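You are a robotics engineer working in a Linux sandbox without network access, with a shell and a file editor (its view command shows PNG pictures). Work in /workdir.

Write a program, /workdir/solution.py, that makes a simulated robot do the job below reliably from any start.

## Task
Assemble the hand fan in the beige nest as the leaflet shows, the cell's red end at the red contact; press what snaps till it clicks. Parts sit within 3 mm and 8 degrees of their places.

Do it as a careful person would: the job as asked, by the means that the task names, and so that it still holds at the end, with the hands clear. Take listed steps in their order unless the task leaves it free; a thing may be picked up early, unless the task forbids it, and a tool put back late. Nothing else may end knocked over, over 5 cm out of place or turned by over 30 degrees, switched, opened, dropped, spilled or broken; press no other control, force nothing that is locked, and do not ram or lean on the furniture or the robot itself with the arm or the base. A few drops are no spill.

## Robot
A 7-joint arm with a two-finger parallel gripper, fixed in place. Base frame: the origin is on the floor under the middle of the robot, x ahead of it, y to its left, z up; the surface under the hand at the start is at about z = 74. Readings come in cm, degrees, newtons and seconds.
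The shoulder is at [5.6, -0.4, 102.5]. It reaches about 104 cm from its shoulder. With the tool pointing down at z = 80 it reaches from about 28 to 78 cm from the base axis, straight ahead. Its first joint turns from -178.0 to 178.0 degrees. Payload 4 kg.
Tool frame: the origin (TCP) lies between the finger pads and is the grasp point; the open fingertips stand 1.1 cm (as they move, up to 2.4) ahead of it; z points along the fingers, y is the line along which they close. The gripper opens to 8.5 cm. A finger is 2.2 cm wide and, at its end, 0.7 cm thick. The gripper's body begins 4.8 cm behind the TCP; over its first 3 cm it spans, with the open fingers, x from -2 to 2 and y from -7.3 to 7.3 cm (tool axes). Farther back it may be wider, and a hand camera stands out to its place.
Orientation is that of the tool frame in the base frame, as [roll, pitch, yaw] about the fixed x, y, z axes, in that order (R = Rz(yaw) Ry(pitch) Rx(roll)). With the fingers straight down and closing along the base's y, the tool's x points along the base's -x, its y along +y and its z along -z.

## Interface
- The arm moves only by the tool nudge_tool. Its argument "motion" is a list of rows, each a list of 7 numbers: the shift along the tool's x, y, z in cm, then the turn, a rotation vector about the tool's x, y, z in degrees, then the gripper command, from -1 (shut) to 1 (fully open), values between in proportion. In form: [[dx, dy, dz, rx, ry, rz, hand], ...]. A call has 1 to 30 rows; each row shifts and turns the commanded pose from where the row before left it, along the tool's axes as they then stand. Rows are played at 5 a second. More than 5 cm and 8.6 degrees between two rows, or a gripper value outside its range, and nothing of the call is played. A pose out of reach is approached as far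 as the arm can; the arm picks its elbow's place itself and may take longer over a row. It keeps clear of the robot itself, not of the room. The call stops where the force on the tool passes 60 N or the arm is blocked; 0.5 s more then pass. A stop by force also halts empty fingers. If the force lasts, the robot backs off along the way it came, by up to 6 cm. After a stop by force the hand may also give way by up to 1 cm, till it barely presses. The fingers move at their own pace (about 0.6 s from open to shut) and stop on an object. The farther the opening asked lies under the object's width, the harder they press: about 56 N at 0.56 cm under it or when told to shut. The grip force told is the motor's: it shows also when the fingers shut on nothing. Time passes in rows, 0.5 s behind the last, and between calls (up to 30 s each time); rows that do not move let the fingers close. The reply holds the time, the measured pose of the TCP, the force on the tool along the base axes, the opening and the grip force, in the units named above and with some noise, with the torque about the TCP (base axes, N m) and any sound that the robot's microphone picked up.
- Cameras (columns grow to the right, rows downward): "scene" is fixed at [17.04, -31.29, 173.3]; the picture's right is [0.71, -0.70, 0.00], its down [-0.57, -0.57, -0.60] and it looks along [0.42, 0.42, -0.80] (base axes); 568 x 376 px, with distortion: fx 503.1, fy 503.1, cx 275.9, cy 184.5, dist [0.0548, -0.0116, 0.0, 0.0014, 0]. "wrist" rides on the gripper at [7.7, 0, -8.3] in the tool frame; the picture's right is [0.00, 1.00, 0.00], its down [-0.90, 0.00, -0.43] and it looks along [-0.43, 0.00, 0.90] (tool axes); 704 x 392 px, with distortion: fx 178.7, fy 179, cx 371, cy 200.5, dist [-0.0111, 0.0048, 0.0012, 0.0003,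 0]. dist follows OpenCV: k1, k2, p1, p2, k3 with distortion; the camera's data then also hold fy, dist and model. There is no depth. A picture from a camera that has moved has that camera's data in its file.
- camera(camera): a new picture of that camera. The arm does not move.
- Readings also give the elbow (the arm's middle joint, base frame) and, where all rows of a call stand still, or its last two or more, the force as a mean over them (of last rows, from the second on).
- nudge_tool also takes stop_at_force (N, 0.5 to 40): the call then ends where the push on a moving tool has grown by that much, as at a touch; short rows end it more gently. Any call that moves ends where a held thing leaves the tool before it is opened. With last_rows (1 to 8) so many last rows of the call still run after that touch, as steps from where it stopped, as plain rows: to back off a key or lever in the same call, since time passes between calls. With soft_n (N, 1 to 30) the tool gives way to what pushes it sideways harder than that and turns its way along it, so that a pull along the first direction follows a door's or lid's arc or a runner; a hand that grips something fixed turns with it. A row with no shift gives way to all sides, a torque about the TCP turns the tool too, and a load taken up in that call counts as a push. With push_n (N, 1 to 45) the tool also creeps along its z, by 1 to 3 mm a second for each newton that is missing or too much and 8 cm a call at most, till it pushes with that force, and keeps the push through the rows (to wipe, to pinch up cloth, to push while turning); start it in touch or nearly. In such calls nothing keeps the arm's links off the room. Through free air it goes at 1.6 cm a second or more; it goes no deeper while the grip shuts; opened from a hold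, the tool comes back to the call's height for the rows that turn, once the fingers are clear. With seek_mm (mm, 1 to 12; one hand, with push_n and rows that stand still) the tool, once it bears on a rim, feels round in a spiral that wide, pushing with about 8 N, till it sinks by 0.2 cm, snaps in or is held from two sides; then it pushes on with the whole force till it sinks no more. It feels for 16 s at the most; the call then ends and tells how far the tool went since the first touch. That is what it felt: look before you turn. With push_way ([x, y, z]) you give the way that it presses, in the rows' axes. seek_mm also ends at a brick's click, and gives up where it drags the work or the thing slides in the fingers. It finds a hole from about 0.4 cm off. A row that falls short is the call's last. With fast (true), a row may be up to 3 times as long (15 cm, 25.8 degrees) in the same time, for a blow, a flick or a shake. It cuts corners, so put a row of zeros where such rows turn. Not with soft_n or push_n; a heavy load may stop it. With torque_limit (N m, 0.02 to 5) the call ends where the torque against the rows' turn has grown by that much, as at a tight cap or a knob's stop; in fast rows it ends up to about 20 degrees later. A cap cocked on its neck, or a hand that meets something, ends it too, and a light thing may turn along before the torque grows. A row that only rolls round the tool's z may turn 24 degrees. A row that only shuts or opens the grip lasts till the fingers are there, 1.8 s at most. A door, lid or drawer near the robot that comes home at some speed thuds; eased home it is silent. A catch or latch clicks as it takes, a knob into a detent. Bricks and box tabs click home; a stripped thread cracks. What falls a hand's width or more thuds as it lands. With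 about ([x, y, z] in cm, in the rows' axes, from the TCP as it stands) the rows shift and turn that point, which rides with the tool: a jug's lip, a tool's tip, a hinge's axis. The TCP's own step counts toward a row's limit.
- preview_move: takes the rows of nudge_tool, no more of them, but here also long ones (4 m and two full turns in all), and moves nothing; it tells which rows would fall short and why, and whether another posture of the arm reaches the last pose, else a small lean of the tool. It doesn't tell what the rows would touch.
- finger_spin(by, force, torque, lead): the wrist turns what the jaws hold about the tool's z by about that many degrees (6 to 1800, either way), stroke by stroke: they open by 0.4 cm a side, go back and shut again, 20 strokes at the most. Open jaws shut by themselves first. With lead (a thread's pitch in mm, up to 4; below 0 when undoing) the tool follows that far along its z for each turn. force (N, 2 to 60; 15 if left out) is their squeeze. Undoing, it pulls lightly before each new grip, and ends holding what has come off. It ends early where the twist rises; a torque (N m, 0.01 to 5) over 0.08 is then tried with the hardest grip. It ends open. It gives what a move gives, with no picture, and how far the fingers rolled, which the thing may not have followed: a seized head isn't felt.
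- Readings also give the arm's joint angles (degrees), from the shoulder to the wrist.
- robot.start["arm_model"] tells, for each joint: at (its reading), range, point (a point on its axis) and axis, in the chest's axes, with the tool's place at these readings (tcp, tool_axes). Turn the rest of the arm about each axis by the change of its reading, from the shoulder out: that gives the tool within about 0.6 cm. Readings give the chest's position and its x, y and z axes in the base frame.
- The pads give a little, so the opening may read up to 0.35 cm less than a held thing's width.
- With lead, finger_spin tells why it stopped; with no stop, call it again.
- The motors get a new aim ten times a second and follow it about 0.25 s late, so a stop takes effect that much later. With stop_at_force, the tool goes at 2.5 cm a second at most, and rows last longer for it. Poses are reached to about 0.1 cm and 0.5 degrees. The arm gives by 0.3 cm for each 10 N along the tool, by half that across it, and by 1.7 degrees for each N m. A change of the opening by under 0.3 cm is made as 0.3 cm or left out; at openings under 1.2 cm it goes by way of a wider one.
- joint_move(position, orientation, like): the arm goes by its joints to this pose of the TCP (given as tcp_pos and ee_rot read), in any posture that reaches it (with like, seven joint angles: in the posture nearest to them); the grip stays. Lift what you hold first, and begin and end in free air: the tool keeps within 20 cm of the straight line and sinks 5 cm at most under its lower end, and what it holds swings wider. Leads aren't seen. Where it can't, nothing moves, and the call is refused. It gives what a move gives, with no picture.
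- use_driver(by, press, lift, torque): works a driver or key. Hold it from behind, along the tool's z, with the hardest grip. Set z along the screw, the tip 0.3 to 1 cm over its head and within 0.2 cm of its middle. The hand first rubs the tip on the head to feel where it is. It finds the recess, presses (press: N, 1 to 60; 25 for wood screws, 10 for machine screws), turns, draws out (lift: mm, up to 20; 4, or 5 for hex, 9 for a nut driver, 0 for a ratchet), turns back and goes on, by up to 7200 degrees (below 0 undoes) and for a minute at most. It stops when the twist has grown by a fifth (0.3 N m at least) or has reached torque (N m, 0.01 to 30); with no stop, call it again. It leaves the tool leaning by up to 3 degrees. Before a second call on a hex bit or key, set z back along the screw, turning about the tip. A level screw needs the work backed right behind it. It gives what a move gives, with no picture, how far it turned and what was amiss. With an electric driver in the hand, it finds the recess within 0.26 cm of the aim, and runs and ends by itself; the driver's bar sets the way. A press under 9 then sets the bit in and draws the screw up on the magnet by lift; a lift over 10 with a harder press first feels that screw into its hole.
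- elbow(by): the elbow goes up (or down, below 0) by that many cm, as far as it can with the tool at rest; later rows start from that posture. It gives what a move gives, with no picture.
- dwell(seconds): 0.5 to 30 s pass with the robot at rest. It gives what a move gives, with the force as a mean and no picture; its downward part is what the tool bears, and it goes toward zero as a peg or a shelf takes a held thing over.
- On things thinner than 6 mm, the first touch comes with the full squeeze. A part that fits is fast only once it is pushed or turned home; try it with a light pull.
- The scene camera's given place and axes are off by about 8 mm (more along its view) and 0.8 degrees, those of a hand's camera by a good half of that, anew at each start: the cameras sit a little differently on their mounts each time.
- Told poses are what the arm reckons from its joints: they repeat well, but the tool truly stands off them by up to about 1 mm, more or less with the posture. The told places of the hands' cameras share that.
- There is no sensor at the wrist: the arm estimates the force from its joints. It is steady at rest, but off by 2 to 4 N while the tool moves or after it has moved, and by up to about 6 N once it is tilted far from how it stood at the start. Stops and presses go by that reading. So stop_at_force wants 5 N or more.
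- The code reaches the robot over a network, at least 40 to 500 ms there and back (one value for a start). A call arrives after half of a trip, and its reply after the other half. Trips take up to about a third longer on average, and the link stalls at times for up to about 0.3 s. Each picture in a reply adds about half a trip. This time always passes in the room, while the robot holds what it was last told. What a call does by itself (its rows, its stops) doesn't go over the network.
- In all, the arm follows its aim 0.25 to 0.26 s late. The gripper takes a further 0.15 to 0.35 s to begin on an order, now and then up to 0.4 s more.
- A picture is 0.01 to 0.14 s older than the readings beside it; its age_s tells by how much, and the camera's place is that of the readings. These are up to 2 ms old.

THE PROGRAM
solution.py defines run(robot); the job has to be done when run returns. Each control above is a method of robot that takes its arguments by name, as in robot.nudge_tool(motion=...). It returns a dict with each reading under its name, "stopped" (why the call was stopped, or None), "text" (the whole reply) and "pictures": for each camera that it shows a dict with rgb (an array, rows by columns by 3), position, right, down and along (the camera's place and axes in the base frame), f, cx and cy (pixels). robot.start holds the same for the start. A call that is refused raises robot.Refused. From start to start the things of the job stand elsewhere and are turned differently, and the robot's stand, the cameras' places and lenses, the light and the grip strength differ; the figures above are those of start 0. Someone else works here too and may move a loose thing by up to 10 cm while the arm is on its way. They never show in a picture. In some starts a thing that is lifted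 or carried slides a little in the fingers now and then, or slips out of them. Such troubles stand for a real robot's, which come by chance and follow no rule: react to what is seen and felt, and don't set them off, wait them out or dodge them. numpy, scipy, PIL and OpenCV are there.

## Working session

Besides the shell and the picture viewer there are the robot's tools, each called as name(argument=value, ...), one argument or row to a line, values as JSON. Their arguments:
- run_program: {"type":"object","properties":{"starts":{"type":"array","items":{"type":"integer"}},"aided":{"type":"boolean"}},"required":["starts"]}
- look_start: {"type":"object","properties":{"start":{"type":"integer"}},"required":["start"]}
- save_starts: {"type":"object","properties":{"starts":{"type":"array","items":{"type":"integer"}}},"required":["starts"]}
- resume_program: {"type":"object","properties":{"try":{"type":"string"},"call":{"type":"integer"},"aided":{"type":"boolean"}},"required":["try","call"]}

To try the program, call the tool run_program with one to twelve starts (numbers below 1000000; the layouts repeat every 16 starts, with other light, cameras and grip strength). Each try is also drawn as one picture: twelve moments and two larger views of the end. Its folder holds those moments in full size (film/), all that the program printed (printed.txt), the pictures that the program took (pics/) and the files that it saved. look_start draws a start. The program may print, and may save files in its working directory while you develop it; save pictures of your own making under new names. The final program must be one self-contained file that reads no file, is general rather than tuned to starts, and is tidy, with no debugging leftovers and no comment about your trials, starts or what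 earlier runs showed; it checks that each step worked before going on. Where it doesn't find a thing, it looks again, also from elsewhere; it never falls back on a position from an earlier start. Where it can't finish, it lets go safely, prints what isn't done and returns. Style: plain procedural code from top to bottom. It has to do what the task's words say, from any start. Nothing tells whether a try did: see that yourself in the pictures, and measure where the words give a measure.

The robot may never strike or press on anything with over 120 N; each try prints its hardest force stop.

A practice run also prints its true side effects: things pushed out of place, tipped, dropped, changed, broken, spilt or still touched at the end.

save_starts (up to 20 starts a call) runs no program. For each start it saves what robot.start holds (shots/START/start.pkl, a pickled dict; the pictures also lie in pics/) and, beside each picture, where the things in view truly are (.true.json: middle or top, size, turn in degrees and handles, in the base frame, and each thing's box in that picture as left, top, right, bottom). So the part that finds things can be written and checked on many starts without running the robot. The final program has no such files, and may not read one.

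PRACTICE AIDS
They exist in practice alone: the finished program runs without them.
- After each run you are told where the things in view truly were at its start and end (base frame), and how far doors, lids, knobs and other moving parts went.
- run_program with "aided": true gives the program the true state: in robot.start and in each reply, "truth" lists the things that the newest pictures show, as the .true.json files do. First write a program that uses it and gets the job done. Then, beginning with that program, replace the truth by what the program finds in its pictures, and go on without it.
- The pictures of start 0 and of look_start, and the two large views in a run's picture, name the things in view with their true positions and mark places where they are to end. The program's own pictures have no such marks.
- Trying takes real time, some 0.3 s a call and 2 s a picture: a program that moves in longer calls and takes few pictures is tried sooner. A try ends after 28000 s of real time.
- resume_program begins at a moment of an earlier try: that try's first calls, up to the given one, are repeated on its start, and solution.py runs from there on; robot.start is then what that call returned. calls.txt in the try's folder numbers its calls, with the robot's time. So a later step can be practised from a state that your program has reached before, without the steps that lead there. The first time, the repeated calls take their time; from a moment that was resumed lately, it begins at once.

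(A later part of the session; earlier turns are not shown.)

View /workdir/pics/t.png

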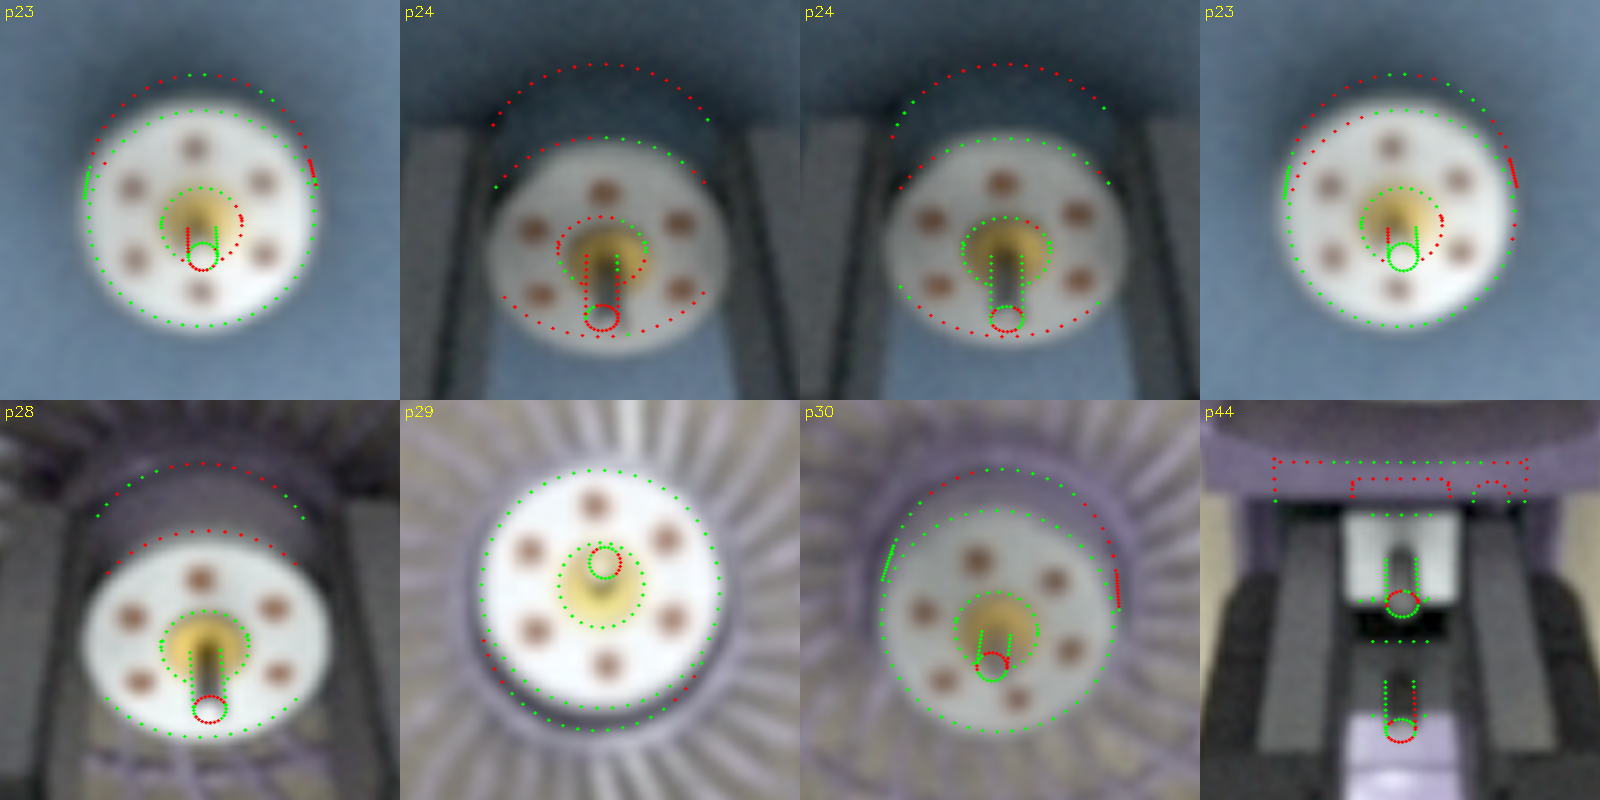

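```bash
cd /workdir && cat mk.sh && wc -l src/*.py dev/*.py && cat src/a_geom.py src/b_parts.py
```

```text
#!/bin/bash
# mk.sh [dev files...]: build solution.py
cd /workdir; cat src/*.py "$@" > solution.py; python3 -m py_compile solution.py
  185 src/a_geom.py
  162 src/b_parts.py
  125 src/c_vision.py
  120 src/d_arm.py
  180 src/e_find.py
  130 src/f_plan.py
  128 src/g_work.py
   42 dev/ba.py
   49 dev/base.py
   36 dev/c1.py
   19 dev/c2.py
   32 dev/c3.py
   12 dev/c4.py
   22 dev/c5.py
   29 dev/e1.py
   20 dev/e2.py
   61 dev/e3.py
   27 dev/hooks.py
   25 dev/m1.py
   35 dev/m2.py
   25 dev/m3.py
   62 dev/mf.py
   11 dev/t1.py
   42 dev/u.py
    7 dev/v1.py
   13 dev/v2.py
   29 dev/w.py
 1628 total
"""Assemble the hand fan in its nest, step by step as the leaflet shows.

Every part is found with the hand camera: colour gives the rough place, an edge
model of the part gives the exact pose. Lengths are in cm, angles in degrees.
"""
import cv2
import numpy as np
from scipy.optimize import least_squares
from scipy.spatial.transform import Rotation

TABLE = 74.0
SHOULDER = np.array([5.6, 0.0, 102.5])
UP = np.array([0.0, 0.0, 1.0])

PLATE = 1.17
SCREWS = np.array([(x, y, 1.3) for x in (-12.68, 12.68) for y in (-5.59, 5.59)])
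NEST_BLOCKS = [(-12.6, 0, 1.0, 1.8), (12.6, 0, 1.0, 1.8), (-6.95, -5.58, 1.8, 1.0), (-6.95, 5.58, 1.8, 1.0),
               (10.4, -2.58, 1.8, 1.0), (10.4, 2.58, 1.8, 1.0)]

# Colours against the table's: red over green, blue over green and brightness (logarithms), then their spreads.
COLOURS = {"table": (0.02, -0.01, -0.1, 0.04, 0.04, 0.25), "beige": (0.28, -0.38, 0.45, 0.04, 0.06, 0.2),
           "lilac": (0.31, 0.02, 0.3, 0.06, 0.07, 0.35), "steel": (0.24, -0.22, 0.4, 0.05, 0.05, 0.25),
           "brass": (0.35, -0.55, 0.2, 0.06, 0.15, 0.35), "white": (0.23, -0.21, 0.5, 0.04, 0.04, 0.18),
           "black": (0.18, -0.19, -0.6, 0.06, 0.07, 0.22), "board": (-0.15, -0.39, -0.35, 0.15, 0.09, 0.25),
           "slot": (0.2, -0.18, -0.3, 0.05, 0.06, 0.22), "red": (1.07, -0.25, -0.15, 0.18, 0.1, 0.3),
           "hole": (0.15, 0.03, -0.9, 0.12, 0.12, 0.3), "green": (-0.28, -0.88, 0, 0.1, 0.12, 0.3),
           "orange": (0.69, -0.7, 0, 0.08, 0.13, 0.3), "paper": (0.23, -0.25, 0.3, 0.05, 0.06, 0.25)}

now = {}  # the robot, its newest readings and what is known of the things


# ---------------------------------------------------------------- poses

def pose(shift=(0, 0, 0), turn=(0, 0, 0)):
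    """A 4 x 4 pose from a shift and a rotation vector."""
    matrix = np.eye(4)
    matrix[:3, :3] = Rotation.from_rotvec(np.array(turn, float), degrees=True).as_matrix()
    matrix[:3, 3] = shift
    return matrix


def flat(x, y, z, yaw=0.0):
    return pose((x, y, z), (0, 0, yaw))


def inverse(matrix):
    return np.linalg.inv(matrix)


def apply(matrix, points):
    return np.asarray(points, float) @ matrix[:3, :3].T + matrix[:3, 3]


def turn_of(matrix):
    return Rotation.from_matrix(matrix[:3, :3]).as_rotvec(degrees=True)


def heading(vector):
    return np.degrees(np.arctan2(vector[1], vector[0]))


def direction(angle):
    return np.array([np.cos(np.radians(angle)), np.sin(np.radians(angle)), 0.0])


def wrap(angle, period=360):
    return (angle + period / 2) % period - period / 2


def norm(vector):
    return np.linalg.norm(vector, axis=-1)


def unit(vector):
    return vector / np.maximum(norm(vector), 1e-9)[..., None]


# ---------------------------------------------------------------- edge models

def circle(radius, x=0.0, y=0.0):
    angles = np.linspace(0, 2 * np.pi, 48 if radius > 3 else 24, endpoint=False)
    return np.c_[x + radius * np.cos(angles), y + radius * np.sin(angles)]


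def rectangle(length, width, x=0.0, y=0.0, corner=0.0):
    points = []
    for quarter, (i, j) in enumerate(((1, 1), (-1, 1), (-1, -1), (1, -1))):
        middle = np.array([x + i * (length / 2 - corner), y + j * (width / 2 - corner)])
        for angle in ((0, 30, 60, 90) if corner else (0,)):
            points.append(middle + corner * direction(90 * quarter + angle)[:2])
    return np.array(points)


def line(start, end, spacing=0.15):
    start, end = np.array(start, float), np.array(end, float)
    count = max(1, int(round(norm(end - start) / spacing + 0.013)))
    points = start + np.outer((np.arange(count) + 0.5) / count, end - start)
    return [("edge", np.c_[points, np.tile(unit(end - start), (count, 1))])]


def loop(outline, z, spacing=0.15):
    items = []
    for start, end in zip(outline, np.roll(outline, -1, axis=0)):
        items += line((*start, z), (*end, z), spacing)
    return items


def solid(outline, bottom, top):
    """A convex upright body that hides what lies behind it, as rows of planes."""
    along = unit(np.roll(outline, -1, axis=0) - outline)
    normals = np.c_[along[:, 1], -along[:, 0], np.zeros(len(outline))]
    sides = np.c_[normals, np.sum(normals[:, :2] * outline, axis=1)]
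    return [("solid", np.vstack([sides, [0, 0, 1, top], [0, 0, -1, -bottom]]))]


def block(outline, bottom, top, foot=True):
    items = solid(outline, bottom, top) + loop(outline, top)
    for corner in outline:
        items += line((*corner, bottom), (*corner, top))
    return items + (loop(outline, bottom) if foot else [])


def cylinder(radius, bottom, top, x=0.0, y=0.0, foot=True):
    outline = circle(radius, x, y)
    items = solid(outline, bottom, top) + loop(outline, top) + [("flank", (x, y, radius, bottom, top))]
    return items + (loop(outline, bottom) if foot else [])


def wall(outline, thickness, bottom, top):
    """A thin upright wall just inside an outline."""
    items = []
    for start, end in zip(outline, np.roll(outline, -1, axis=0)):
        inward = thickness * np.array([start[1] - end[1], end[0] - start[0]]) / norm(end - start)
        items += solid(np.array([start, end, end + inward, start + inward]), bottom, top)
    return items


def model(items):
    return {"edges": np.vstack([data for kind, data in items if kind == "edge"]),
            "flanks": [(np.eye(4), *data) for kind, data in items if kind == "flank"],
            "solids": [data for kind, data in items if kind == "solid"],
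            "spots": np.array([data for kind, data in items if kind == "spot"]).reshape(-1, 7)}


def joined(pieces):
    """One model from several, each at its place."""
    whole = {"edges": np.zeros((0, 6)), "flanks": [], "solids": [], "spots": np.zeros((0, 7))}
    for shape, place in pieces:
        for kind in ("edges", "spots"):
            rows = shape[kind]
            whole[kind] = np.vstack([whole[kind], np.c_[apply(place, rows[:, :3]), rows[:, 3:6] @ place[:3, :3].T, rows[:, 6:]]])
        whole["flanks"] += [(place @ flank[0], *flank[1:]) for flank in shape["flanks"]]
        for planes in shape["solids"]:
            normals = planes[:, :3] @ place[:3, :3].T
            whole["solids"].append(np.c_[normals, planes[:, 3] + normals @ place[:3, 3]])
    return whole


def hidden(solids, eye, points):
    """Which points one of the solids hides from the eye."""
    covered = np.zeros(len(points), bool)
    for planes in solids:
        room = planes[:, 3] - 0.012 - planes[:, :3] @ eye
        pace = (points - eye) @ planes[:, :3].T
        with np.errstate(divide="ignore", invalid="ignore"):
            reach = room / pace
        enter = np.where(pace < 0, reach, 0).max(axis=1)
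        leave = np.where(pace >= 0, reach, 1).min(axis=1)
        covered |= enter < np.minimum(leave, 1)
    return covered


def outline_of(shape, eye):
    """All edge samples of a model, with the flanks of its cylinders as the eye sees them."""
    edges = [shape["edges"]]
    for place, x, y, radius, bottom, top in shape["flanks"]:
        towards = apply(inverse(place), eye)[:2] - (x, y)
        if norm(towards) > 1.5 * radius:
            spread = np.degrees(np.arccos(radius / norm(towards)))
            for side in (-1, 1):
                foot = (x, y, 0) + radius * direction(heading(towards) + side * spread)
                edges.append(line(apply(place, foot + bottom * UP), apply(place, foot + top * UP), 0.1)[0][1])
    return np.vstack(edges)


# ---------------------------------------------------------------- the parts
# A part's origin is the middle of its foot. The housing's lies under the middle of its ring,
# with x towards the tail.

def paint(colour, z, *points, turn=(0, 0, 0)):
    """Places on a face where a colour is to be seen; the face looks up unless it is turned."""
    face = pose(turn=turn)
    return [("spot", (*apply(face, (x, y, z)), *face[:3, 2], list(COLOURS).index(colour))) for x, y in points]


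def paint_round(colour, radius, *heights):
    return [("spot", (*(radius * direction(angle) + z * UP), *direction(angle), list(COLOURS).index(colour)))
            for z in heights for angle in range(0, 360, 30)]


def ring(radius, count, x=0.0):
    return [(x, 0) + radius * direction(angle)[:2] for angle in np.arange(count) * 360 / count]


def mesh(xs, ys):
    return [(x, y) for x in xs for y in ys]


def leaflet_model():
    """The leaning card on its stand; the origin is the middle of its lower edge, x points away from the reader."""
    slope = np.array([0.5, 0, 0.866])
    planes = np.array([(-0.866, 0, 0.5, 0), (1, 0, 0, 23), (0, 1, 0, 21), (0, -1, 0, 21), (0, 0, 1, 27), (0, 0, -1, 0)])
    items = [("solid", planes)] + line((0, -21, 0.2), (0, 21, 0.2), 1)
    for y in (-21, 21):
        items += line((0, y, 0.2), (0, y, 0.2) + 15 * slope, 1)
    items += paint("paper", 0, *mesh((0.7,), (0, -20, -15, -10, -5, 5, 10, 15, 20)), *mesh((3, 6), (-20.5, 20.5)), turn=(0, -60, 0))
    return model(items + paint("table", 0, *mesh((-0.8,), range(-20, 21, 8))) + paint("table", 0, *mesh((0.3,), (-22, 22))) * 3)


def nest_model():
    items = solid(rectangle(27.7, 13.5), 0, PLATE) + loop(rectangle(27.7, 13.5), PLATE, 0.5)
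    for x, y, length, width in NEST_BLOCKS:
        items += block(rectangle(length, width, x, y), PLATE, PLATE + 0.8)
    return model(items + paint("beige", PLATE, (0, 0), *mesh((-13, -7, 7, 13), (-4, 4)), *mesh((-11, -3, 3, 11), (-6, 6))))


def housing_model():
    handle = rectangle(14.6, 3.99, 11.67, corner=0.6)
    items = wall(circle(5)[::2], 0.2, 0, 2.6) + loop(circle(5), 2.63, 0.3) + [("flank", (0, 0, 5, 0, 2.6))]
    items += loop(circle(1.51), 0.82) + loop(circle(1.23), 0.82)
    items += solid(rectangle(0.44, 4, 4.82), 0, 2.6) + line((5.04, -2, 2.63), (5.04, 2, 2.63))
    items += wall(rectangle(14.6, 3.99, 11.67), 0.2, 0, 0.95) + loop(handle[np.r_[0:4, 6, 9, 12:16]], 1.02, 0.2)
    items += paint("lilac", 0.8, (0, 0), *mesh((7, 10, 13, 16, 18.4), (-1.4, 1.4))) + paint("lilac", 2.63, *ring(4.8, 10))
    return model(items)


def motor_model():
    items = solid(circle(1.2), 0, 1.2) + loop(circle(1.145), 1.24) + [("flank", (0, 0, 1.2, 0, 1.15))]
    items += loop(circle(1.2), 0.02) + cylinder(0.405, 1.24, 1.41, foot=False) + cylinder(0.14, 1.41, 2.3, foot=False)
    return model(items + paint("steel", 1.24, *ring(0.92, 10)) + paint("brass", 1.42, *ring(0.28, 4)))


def rotor_model():
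    blade = np.array([(0.26, 1.26, 0.98), (0.26, 2.05, 0.97), (0.14, 2.55, 0.97), (-0.1, 3.06, 0.97),
                      (-0.6, 3.61, 0.99), (0.03, 3.99, 0.88), (0.84, 4.05, 0.74), (1.86, 3.69, 0.58),
                      (2.55, 3.1, 0.43), (2.79, 2.27, 0.31), (1.8, 1.07, 0.33)])
    items = solid(circle(1.19), 0, 1.7) + loop(circle(1.19), 1.72) + [("flank", (0, 0, 1.19, 1.1, 1.7))]
    items += paint("white", 1.72, (0, 0))
    for angle in range(0, 360, 72):
        turned = flat(0, 0, 0, angle)
        for start, end in zip(apply(turned, blade), apply(turned, blade[1:])):
            items += line(start, end, 0.25)
        items += paint("white", 0.7, (1.1, 2), (0.2, 3.5), (2.2, 2.5), turn=(0, 0, angle))
    return model(items)


def board_model():
    items = block(rectangle(3.24, 2.9), 0, 0.15, foot=False)
    items += paint("board", 0.16, *mesh((-0.3, -1.3, 0.8, 1.35), (-1.2,)), *mesh((-0.6, 0.6), (1.2,)), (0, -0.7))
    for x, colour in ((-0.853, "steel"), (0.853, "black")):
        items += block(rectangle(1.1, 1.1, x), 0.15, 0.93) + cylinder(0.165, 0.93, 1.78, x, foot=False)
        items += loop(circle(0.22, np.sign(x) * 1.16, 1.058)[::2], 0.15)
        items += paint(colour, 0.94, *mesh((x - 0.33, x + 0.33), (-0.33, 0.33)))
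    return model(items)


def port_model():
    items = block(rectangle(1.02, 1.62), 0, 1.41) + block(rectangle(0.26, 0.8), 1.41, 2.02, foot=False)
    return model(items + paint("steel", 1.42, *mesh((-0.27, 0.27), (-0.56, 0.56))) + paint("slot", 2.03, (0, -0.15), (0, 0.15)))


def contact_model(colour):
    items = block(rectangle(0.71, 2.4), 0, 1.91)
    for y in (-0.395, 0.395):
        items += line((-0.355, y, 1.91), (0.355, y, 1.91))
        items += line((-0.355, y, 0.4), (-0.355, y, 1.91)) + line((0.355, y, 0.4), (0.355, y, 1.91))
    items += paint("steel", 1.92, *ring(0.1, 2)) + paint(colour, 1.92, *mesh((-0.08, 0.08), (-0.92, -0.7, 0.7, 0.92)))
    return model(items)


def cover_model():
    outline = rectangle(13.9, 4, corner=0.6)
    items = solid(outline, 0, 1.6) + loop(rectangle(13.78, 3.93, corner=0.6), 1.64, 0.2) + loop(outline, 0.02, 0.3)
    items += loop(circle(0.8, -5.73), 1.73) + loop(circle(0.7, -4.03), 1.73) + loop(rectangle(0.37, 0.91, 5.957), 1.73)
    items += paint("lilac", 1.73, *mesh((0, -6.2, -3, 3, 6.2), (-1.4, 1.4)), (4, 0), (5, 0))
    return model(items + paint("hole", 1.73, *ring(0.3, 2, -5.73), *ring(0.3, 2, -4.03)))


def grille_model():
    items = solid(circle(5)[::2], 0, 1.15) + loop(circle(5), 1.22, 0.3) + loop(circle(5), 0.02, 0.4)
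    items += [("flank", (0, 0, 5, 0, 1.2))] + cylinder(1.2, 1.35, 2.14, foot=False)
    return model(items + paint("lilac", 2.15, (0, 0), *ring(0.8, 4)) + paint("lilac", 1.22, *ring(4.8, 16)))


def cap_model():
    items = solid(circle(1.65), 0, 1.08) + loop(circle(1.58), 1.13) + loop(circle(1.65), 0.02)
    return model(items + [("flank", (0, 0, 1.65, 0, 1.05))] + paint("brass", 1.14, (0, 0), *ring(1.25, 10)))


def cell_model():
    """The origin is the middle of its underside; the red end points along -x."""
    items = cylinder(0.9, -3.15, 3.15) + loop(circle(0.9), -1.92)
    items += paint_round("green", 0.9, 0, -1.4, 1.4, 2.7) + paint_round("red", 0.9, -2.3, -2.8)
    return joined([(model(items), lying(0.9, 0))])


def knob_model(colour, radius, length):
    items = cylinder(radius, 0, length) + paint_round(colour, radius, length / 2, 0.3, length - 0.3)
    return model(items + paint(colour, length, (0, 0), *ring(radius - 0.3, 6)))


def lying(radius, middle):
    return pose((0, 0, radius), (0, 90, 0)) @ pose((0, 0, -middle))


UPRIGHT = np.eye(4)
HOUSING_IN_NEST = pose((-6.95, 0, PLATE))
LEAFLET = {"shape": leaflet_model(), "rests": [(UPRIGHT, 360)]}
NEST = {"shape": nest_model(), "rests": [(UPRIGHT, 360)]}



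def part(shape, period, seat, grips, drop, rests=()):
    """period: the turn after which it looks the same, 0 if it is round. seat: its place in the housing.
    grips: (turn of the hand, x of the grip, width, height of the fingertips); the first is the one to fit it with.
    drop: how far above its seat it is clear of everything. rests: other ways that it can lie on the table."""
    return {"shape": shape, "period": period, "seat": seat, "grips": grips, "drop": drop,
            "rests": [(UPRIGHT, period), *rests]}


PARTS = {
    "housing": part(housing_model(), 360, pose(), [(0, 6.3, 4.0, 0.25)], 1.4),
    "motor": part(motor_model(), 0, pose((0, 0, 0.25)), [(0, 0, 2.4, 0.68)], 0.6),
    "rotor": part(rotor_model(), 72, pose((0, 0, 1.8)), [(0, 0, 2.38, 1.12)], 1.3),
    "board": part(board_model(), 360, pose((7.14, 0, 0.75)), [(0, 0, 1.1, 0.42), (90, 0, 2.8, 0.35)], 0.5),
    "port": part(port_model(), 180, pose((17.95, 0, 0.2)), [(0, 0, 1.62, 0.95), (90, 0, 1.02, 0.5)], 1.0),
    "black contact": part(contact_model("black"), 180, pose((16.76, 0, 0.2)), [(0, 0, 2.4, 1.3), (90, 0, 0.71, 0.7)], 1.5),
    "red contact": part(contact_model("red"), 180, pose((9.38, 0, 0.2)), [(0, 0, 2.4, 1.3), (90, 0, 0.71, 0.7)], 1.5),
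    "cell": part(cell_model(), 360, pose((13.07, 0, 0.3)), [(0, 0, 1.8, 0.55)], 1.9),
    "cover": part(cover_model(), 360, pose((12.02, 0, 1.0)), [(0, 0.6, 4.0, 0.6)], 1.6),
    "key": part(knob_model("orange", 0.59, 1.58), 0, pose((7.99, 0, 1.7)), [(0, 0, 1.18, 1.05)], 1.1, [(lying(0.59, 0.79), 180)]),
    "knob": part(knob_model("white", 0.7, 1.98), 0, pose((6.29, 0, 1.7)), [(0, 0, 1.4, 1.25)], 1.1, [(lying(0.7, 0.99), 180)]),
    "grille": part(grille_model(), 0, pose((0, 0, 2.6)), [(0, 0, 2.4, 1.52)], 0.5),
    "cap": part(cap_model(), 0, pose((0, 0, 3.95)), [(0, 0, 3.3, 0.35)], 0.9),
}
```

```bash
cd /workdir && cat src/c_vision.py src/d_arm.py
```

```text
# ---------------------------------------------------------------- pictures

def project(picture, points):
    """Pixel places of points in the base frame; far outside the picture for those behind it."""
    local = apply(inverse(picture["pose"]), points)
    depth = np.maximum(local[..., 2], 0.05)
    x, y = np.clip(local[..., 0] / depth, -3, 3), np.clip(local[..., 1] / depth, -3, 3)
    k1, k2, p1, p2, k3 = picture["dist"]
    r2 = x * x + y * y
    bend = 1 + r2 * (k1 + r2 * (k2 + r2 * k3))
    u = (x * bend + 2 * p1 * x * y + p2 * (r2 + 2 * x * x)) * picture["f"] + picture["cx"]
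    v = (y * bend + 2 * p2 * x * y + p1 * (r2 + 2 * y * y)) * picture["fy"] + picture["cy"]
    return np.where(local[..., 2:] > 1, np.stack([u, v], axis=-1), -1000.0)


def sample(image, pixels, how=cv2.INTER_LINEAR):
    """Values of an image at pixel places of any shape; zero outside it."""
    places = np.clip(pixels.reshape(-1, 2), -50, 5000).astype(np.float32)
    count = len(places)
    places = np.vstack([places, np.zeros((1024 - count % 1024, 2), np.float32)]).reshape(-1, 1024, 2)
    values = cv2.remap(image, places, None, how)
    return values.reshape(-1, *image.shape[2:])[:count].reshape(*pixels.shape[:-1], *image.shape[2:])


def in_view(picture, points):
    return sample(picture["clear"], project(picture, points), cv2.INTER_NEAREST) > 0


def visible_edges(shape, place, picture, others=()):
    """The model's edge samples that the picture shows, and their normals in the picture."""
    eye = apply(inverse(place), picture["pose"][:3, 3])
    edges = outline_of(shape, eye)
    edges = edges[in_view(picture, apply(place, edges[:, :3]))]
    edges = edges[~hidden(shape["solids"], eye, edges[:, :3])]
    for solids, other in others:
        local = inverse(other)
        edges = edges[~hidden(solids, apply(local, picture["pose"][:3, 3]), apply(local @ place, edges[:, :3]))]
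    pixels = project(picture, apply(place, edges[:, :3]))
    along = project(picture, apply(place, edges[:, :3] + 0.01 * edges[:, 3:])) - pixels
    scale = 0.01 * picture["f"] / norm(edges[:, :3] - eye)
    keep = norm(along) > 0.3 * scale
    along = unit(along[keep])
    return edges[keep, :3], pixels[keep], np.c_[-along[:, 1], along[:, 0]]


def find_edges(picture, pixels, normals, reach):
    """For each sample, how far along its normal the picture's edge lies, and how strong it is."""
    steps = np.arange(-np.ceil(2 * reach) - 2, np.ceil(2 * reach) + 3) * 0.5
    along = np.c_[normals[:, 1], -normals[:, 0]]
    places = pixels[:, None] + normals[:, None] * steps[None, :, None]
    profile = sum(sample(picture["image"], places + k * along[:, None], cv2.INTER_CUBIC) for k in (-1, 0, 1)) / 3
    slope = norm(profile[:, 2:] - profile[:, :-2])
    before, here, after = slope[:, :-2], slope[:, 1:-1], slope[:, 2:]
    steps = steps[2:-2]
    score = np.where((here >= before) & (here > after), np.sqrt(here), 0) * np.exp(-0.5 * (steps / reach) ** 2)
    rows, best = np.arange(len(pixels)), score.argmax(axis=1)
    before, here, after = before[rows, best], here[rows, best], after[rows, best]
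    offset = steps[best] + 0.25 * (after - before) / np.maximum(2 * here - before - after, 1e-3)
    return offset, np.where(score[rows, best] > 0, here, 0)


def fit(shape, start, pictures, slack, reaches=(4, 3, 2, 1.5, 1.2), others=(), axes=None):
    """Move a model until its edges lie on those in the pictures.

    slack says how far it is likely to be off, in three shifts and three turns along the axes of
    the pose `axes` (else the base's, at the model's origin); 0 holds one fixed.
    Returns the pose and the share of the model's edges that were found there.
    """
    axes = pose(start[:3, 3]) if axes is None else axes
    slack = np.array(slack, float)
    free = np.flatnonzero(slack)

    def moved(change):
        return axes @ pose(change[:3], change[3:]) @ inverse(axes) @ start

    change, share = np.zeros(6), 0.0
    for reach in reaches:
        place = moved(change)
        nudged = [moved(change + 0.01 * np.eye(6)[k]) for k in free]
        slopes, offsets, strengths = [], [], []
        for picture in pictures:
            points, pixels, normals = visible_edges(shape, place, picture, others)
            offset, strength = find_edges(picture, pixels, normals, reach)
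            slopes.append(np.stack([np.sum((project(picture, apply(other, points)) - pixels) * normals, axis=1)
                                    for other in nudged], axis=1) / 0.01)
            offsets.append(offset)
            strengths.append(strength)
        slopes, offsets, strengths = np.vstack(slopes), np.concatenate(offsets), np.concatenate(strengths)
        if len(offsets) < 8:
            return place, 0.0
        trust = np.clip((strengths - 4) / 20, 0, 1)
        stiffness = np.diag(1 / slack[free] ** 2)
        step = np.zeros(len(free))
        for width in np.geomspace(reach, 0.3 * reach, 6):
            weights = trust / (1 + ((offsets - slopes @ step) / width) ** 2) ** 2
            step = np.linalg.solve(slopes.T @ (slopes * weights[:, None]) + stiffness,
                                   slopes.T @ (offsets * weights) - stiffness @ change[free])
        change[free] += step
        share = np.mean((np.abs(offsets - slopes @ step) < 0.8) & (strengths > 6))
    return moved(change), share


def search(shape, starts, picture, span, step, others=()):
    """The starts, each shifted over the table to where its edges agree best with the picture; best first."""
    if "tensor" not in picture:
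        across, down = (cv2.Sobel(picture["image"], cv2.CV_32F, i, 1 - i) / 8 for i in (1, 0))
        products = [np.sum(a * b, axis=2) for a, b in ((across, across), (across, down), (down, down))]
        picture["tensor"] = cv2.GaussianBlur(np.dstack(products), (0, 0), 0.8)
    steps = np.arange(-round(span / step), round(span / step) + 1) * step
    shifts = np.array([(x, y, 0) for x in steps for y in steps])
    results = []
    for start in starts:
        points, _, normals = visible_edges(shape, start, picture, others)
        if len(points) < 8:
            continue
        some = slice(None, None, 1 + len(points) // 200)
        nx, ny = normals[some].T
        xx, xy, yy = np.moveaxis(sample(picture["tensor"], project(picture, apply(start, points[some]) + shifts[:, None])), 2, 0)
        across = np.maximum(xx * nx * nx + 2 * xy * nx * ny + yy * ny * ny, 0)
        contrast = np.maximum(np.sqrt(across) - np.sqrt(np.maximum(xx + yy - across, 0)), 0)
        scores = np.mean(contrast / (contrast + 10), axis=1)
        results.append((scores.max(), pose(shifts[scores.argmax()]) @ start))
    return [place for _, place in sorted(results, key=lambda result: -result[0])]


# ---------------------------------------------------------------- the arm

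def note(reply):
    """Keep the newest readings."""
    now["reply"], now["width"] = reply, reply["gripper_width"]
    now["tool"] = pose(np.array(reply["tcp_pos"]) + now["bias"])
    now["tool"][:3, :3] = Rotation.from_euler("xyz", reply["ee_rot"], degrees=True).as_matrix()
    return reply


def hand(point, yaw, lean=(0, 0)):
    """A tool pose: fingers down, camera towards yaw, then the fingers leaning towards x and y."""
    return pose(point, (lean[1], -lean[0], 0)) @ flat(0, 0, 0, yaw) @ pose(turn=(180, 0, 0))


def yaw_and_lean(tool):
    lean = np.degrees(np.arccos(np.clip(-tool[2, 2], -1, 1))) * unit(tool[:2, 2])
    return heading((pose(turn=(-lean[1], lean[0], 0)) @ tool)[:3, 0]), lean


def bearing(point):
    return heading(point[:2] - SHOULDER[:2])


def tip_length(width):
    """How far the fingertips stand ahead of the TCP at an opening."""
    return 2.4 - 1.35 * (max(width, 0) / 8.5) ** 2.2


def play(way, rest=1, **options):
    """Move the tool along poses, the first of which is where it stands."""
    grip = float(np.clip(now["opening"] / 4.25 - 1, -1, 1))
    steps = [inverse(before) @ after for before, after in zip(way, way[1:])] + [np.eye(4)] * rest
    rows = [[*map(float, step[:3, 3]), *map(float, turn_of(step)), grip] for step in steps]
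    for first in range(0, len(rows), 30):
        if note(now["robot"].nudge_tool(motion=rows[first:first + 30], **options))["stopped"]:
            break
    return now["reply"]


def route(targets, stride=4.5):
    """Poses in short steps from the tool through the targets; the wrist never winds up."""
    joints = now["reply"]["joint angles"]
    yaw, lean = yaw_and_lean(now["tool"])
    wound = joints[0] + joints[6]
    here = np.r_[now["tool"][:3, 3], wound + wrap(yaw - wound), lean]
    way = [now["tool"]]
    for target in targets:
        yaw, lean = yaw_and_lean(target)
        ahead = bearing(target[:3, 3])
        there = np.r_[target[:3, 3], ahead + wrap(yaw - ahead), lean]
        count = int(np.ceil(max(norm(there[:3] - here[:3]) / stride, norm(there[3:] - here[3:]) / 7.5, 1)))
        way += [hand(point[:3], point[3], point[4:]) for point in np.linspace(here, there, count + 1)[1:]]
        here = there
    return way


def move(*targets):
    """Go through the targets in free air; tells whether the tool arrived."""
    reply = play(route(targets))
    return not reply["stopped"] and norm(now["tool"][:3, 3] - targets[-1][:3, 3]) < 1


def set_opening(opening):
    now["opening"] = opening
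    play([], rest=3)


def raise_elbow():
    if abs(now["reply"]["joint angles"][2]) > 30:
        note(now["robot"].elbow(by=20))


def finger_mask(picture):
    """Where the picture shows the room and not the hand."""
    rows, columns = picture["image"].shape[:2]
    covered = np.zeros((rows, columns), np.uint8)
    half, tip = picture["width"] / 2, tip_length(picture["width"])
    pad = [(1.1, half + y, tip + z) for y, z in ((0, -0.1), (0.7, -0.1), (1.3, -1.9), (1.5, -3.8), (0, -3.8))]
    links = [(1.6, half - 0.2, tip - 4), (1.5, half + 3.1, tip - 3.9), (1.6, 6.5, -7.5), (2, 0, -7.5)]
    palm = [(2, -4.5, -5), (2, 4.5, -5), (4, -4.5, -8), (4, 4.5, -8)]
    for corners in (pad, links, palm):
        for side in (-1, 1):
            points = np.vstack([np.multiply(corners, (face, side, 1)) for face in (-1, 1)])
            pixels = project(picture, apply(picture["tool"], points))
            cv2.fillConvexPoly(covered, cv2.convexHull(np.round(pixels[pixels[:, 0] > -999]).astype(np.int32)), 1)
    clear = 1 - cv2.dilate(covered, np.ones((3, 3), np.uint8))
    return cv2.erode(clear, np.ones((3, 3), np.uint8), borderValue=0)


def told_pose(shot):
    told = pose(shot["position"])
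    told[:3, :3] = Rotation.from_matrix(np.stack([shot["right"], shot["down"], shot["along"]], axis=1)).as_matrix()
    return told


def place_picture(picture):
    """Give a picture its true pose, by what is known of the camera's mount."""
    picture["pose"] = picture["told"] @ now["correction"]
    picture["tool"] = picture["told"] @ inverse(now["mount"])
    picture["clear"] = finger_mask(picture)
    return picture


def snap():
    shot = now["robot"].camera(camera="wrist")["pictures"]["wrist"]
    picture = {key: shot[key] for key in ("f", "fy", "cx", "cy", "dist")}
    picture.update(told=told_pose(shot), width=now["width"], reading=pose(-now["bias"]) @ now["tool"],
                   image=cv2.GaussianBlur(shot["rgb"].astype(np.float32), (0, 0), 0.6))
    return place_picture(picture)


def wake(robot):
    now.clear()
    now.update(robot=robot, bias=np.zeros(3), correction=np.eye(4), opening=8.5, screens=[], things={},
               loose=list(PARTS), fitted={}, fixtures=[])
    note(robot.start)
    now["mount"] = inverse(now["tool"]) @ told_pose(robot.start["pictures"]["wrist"])
```

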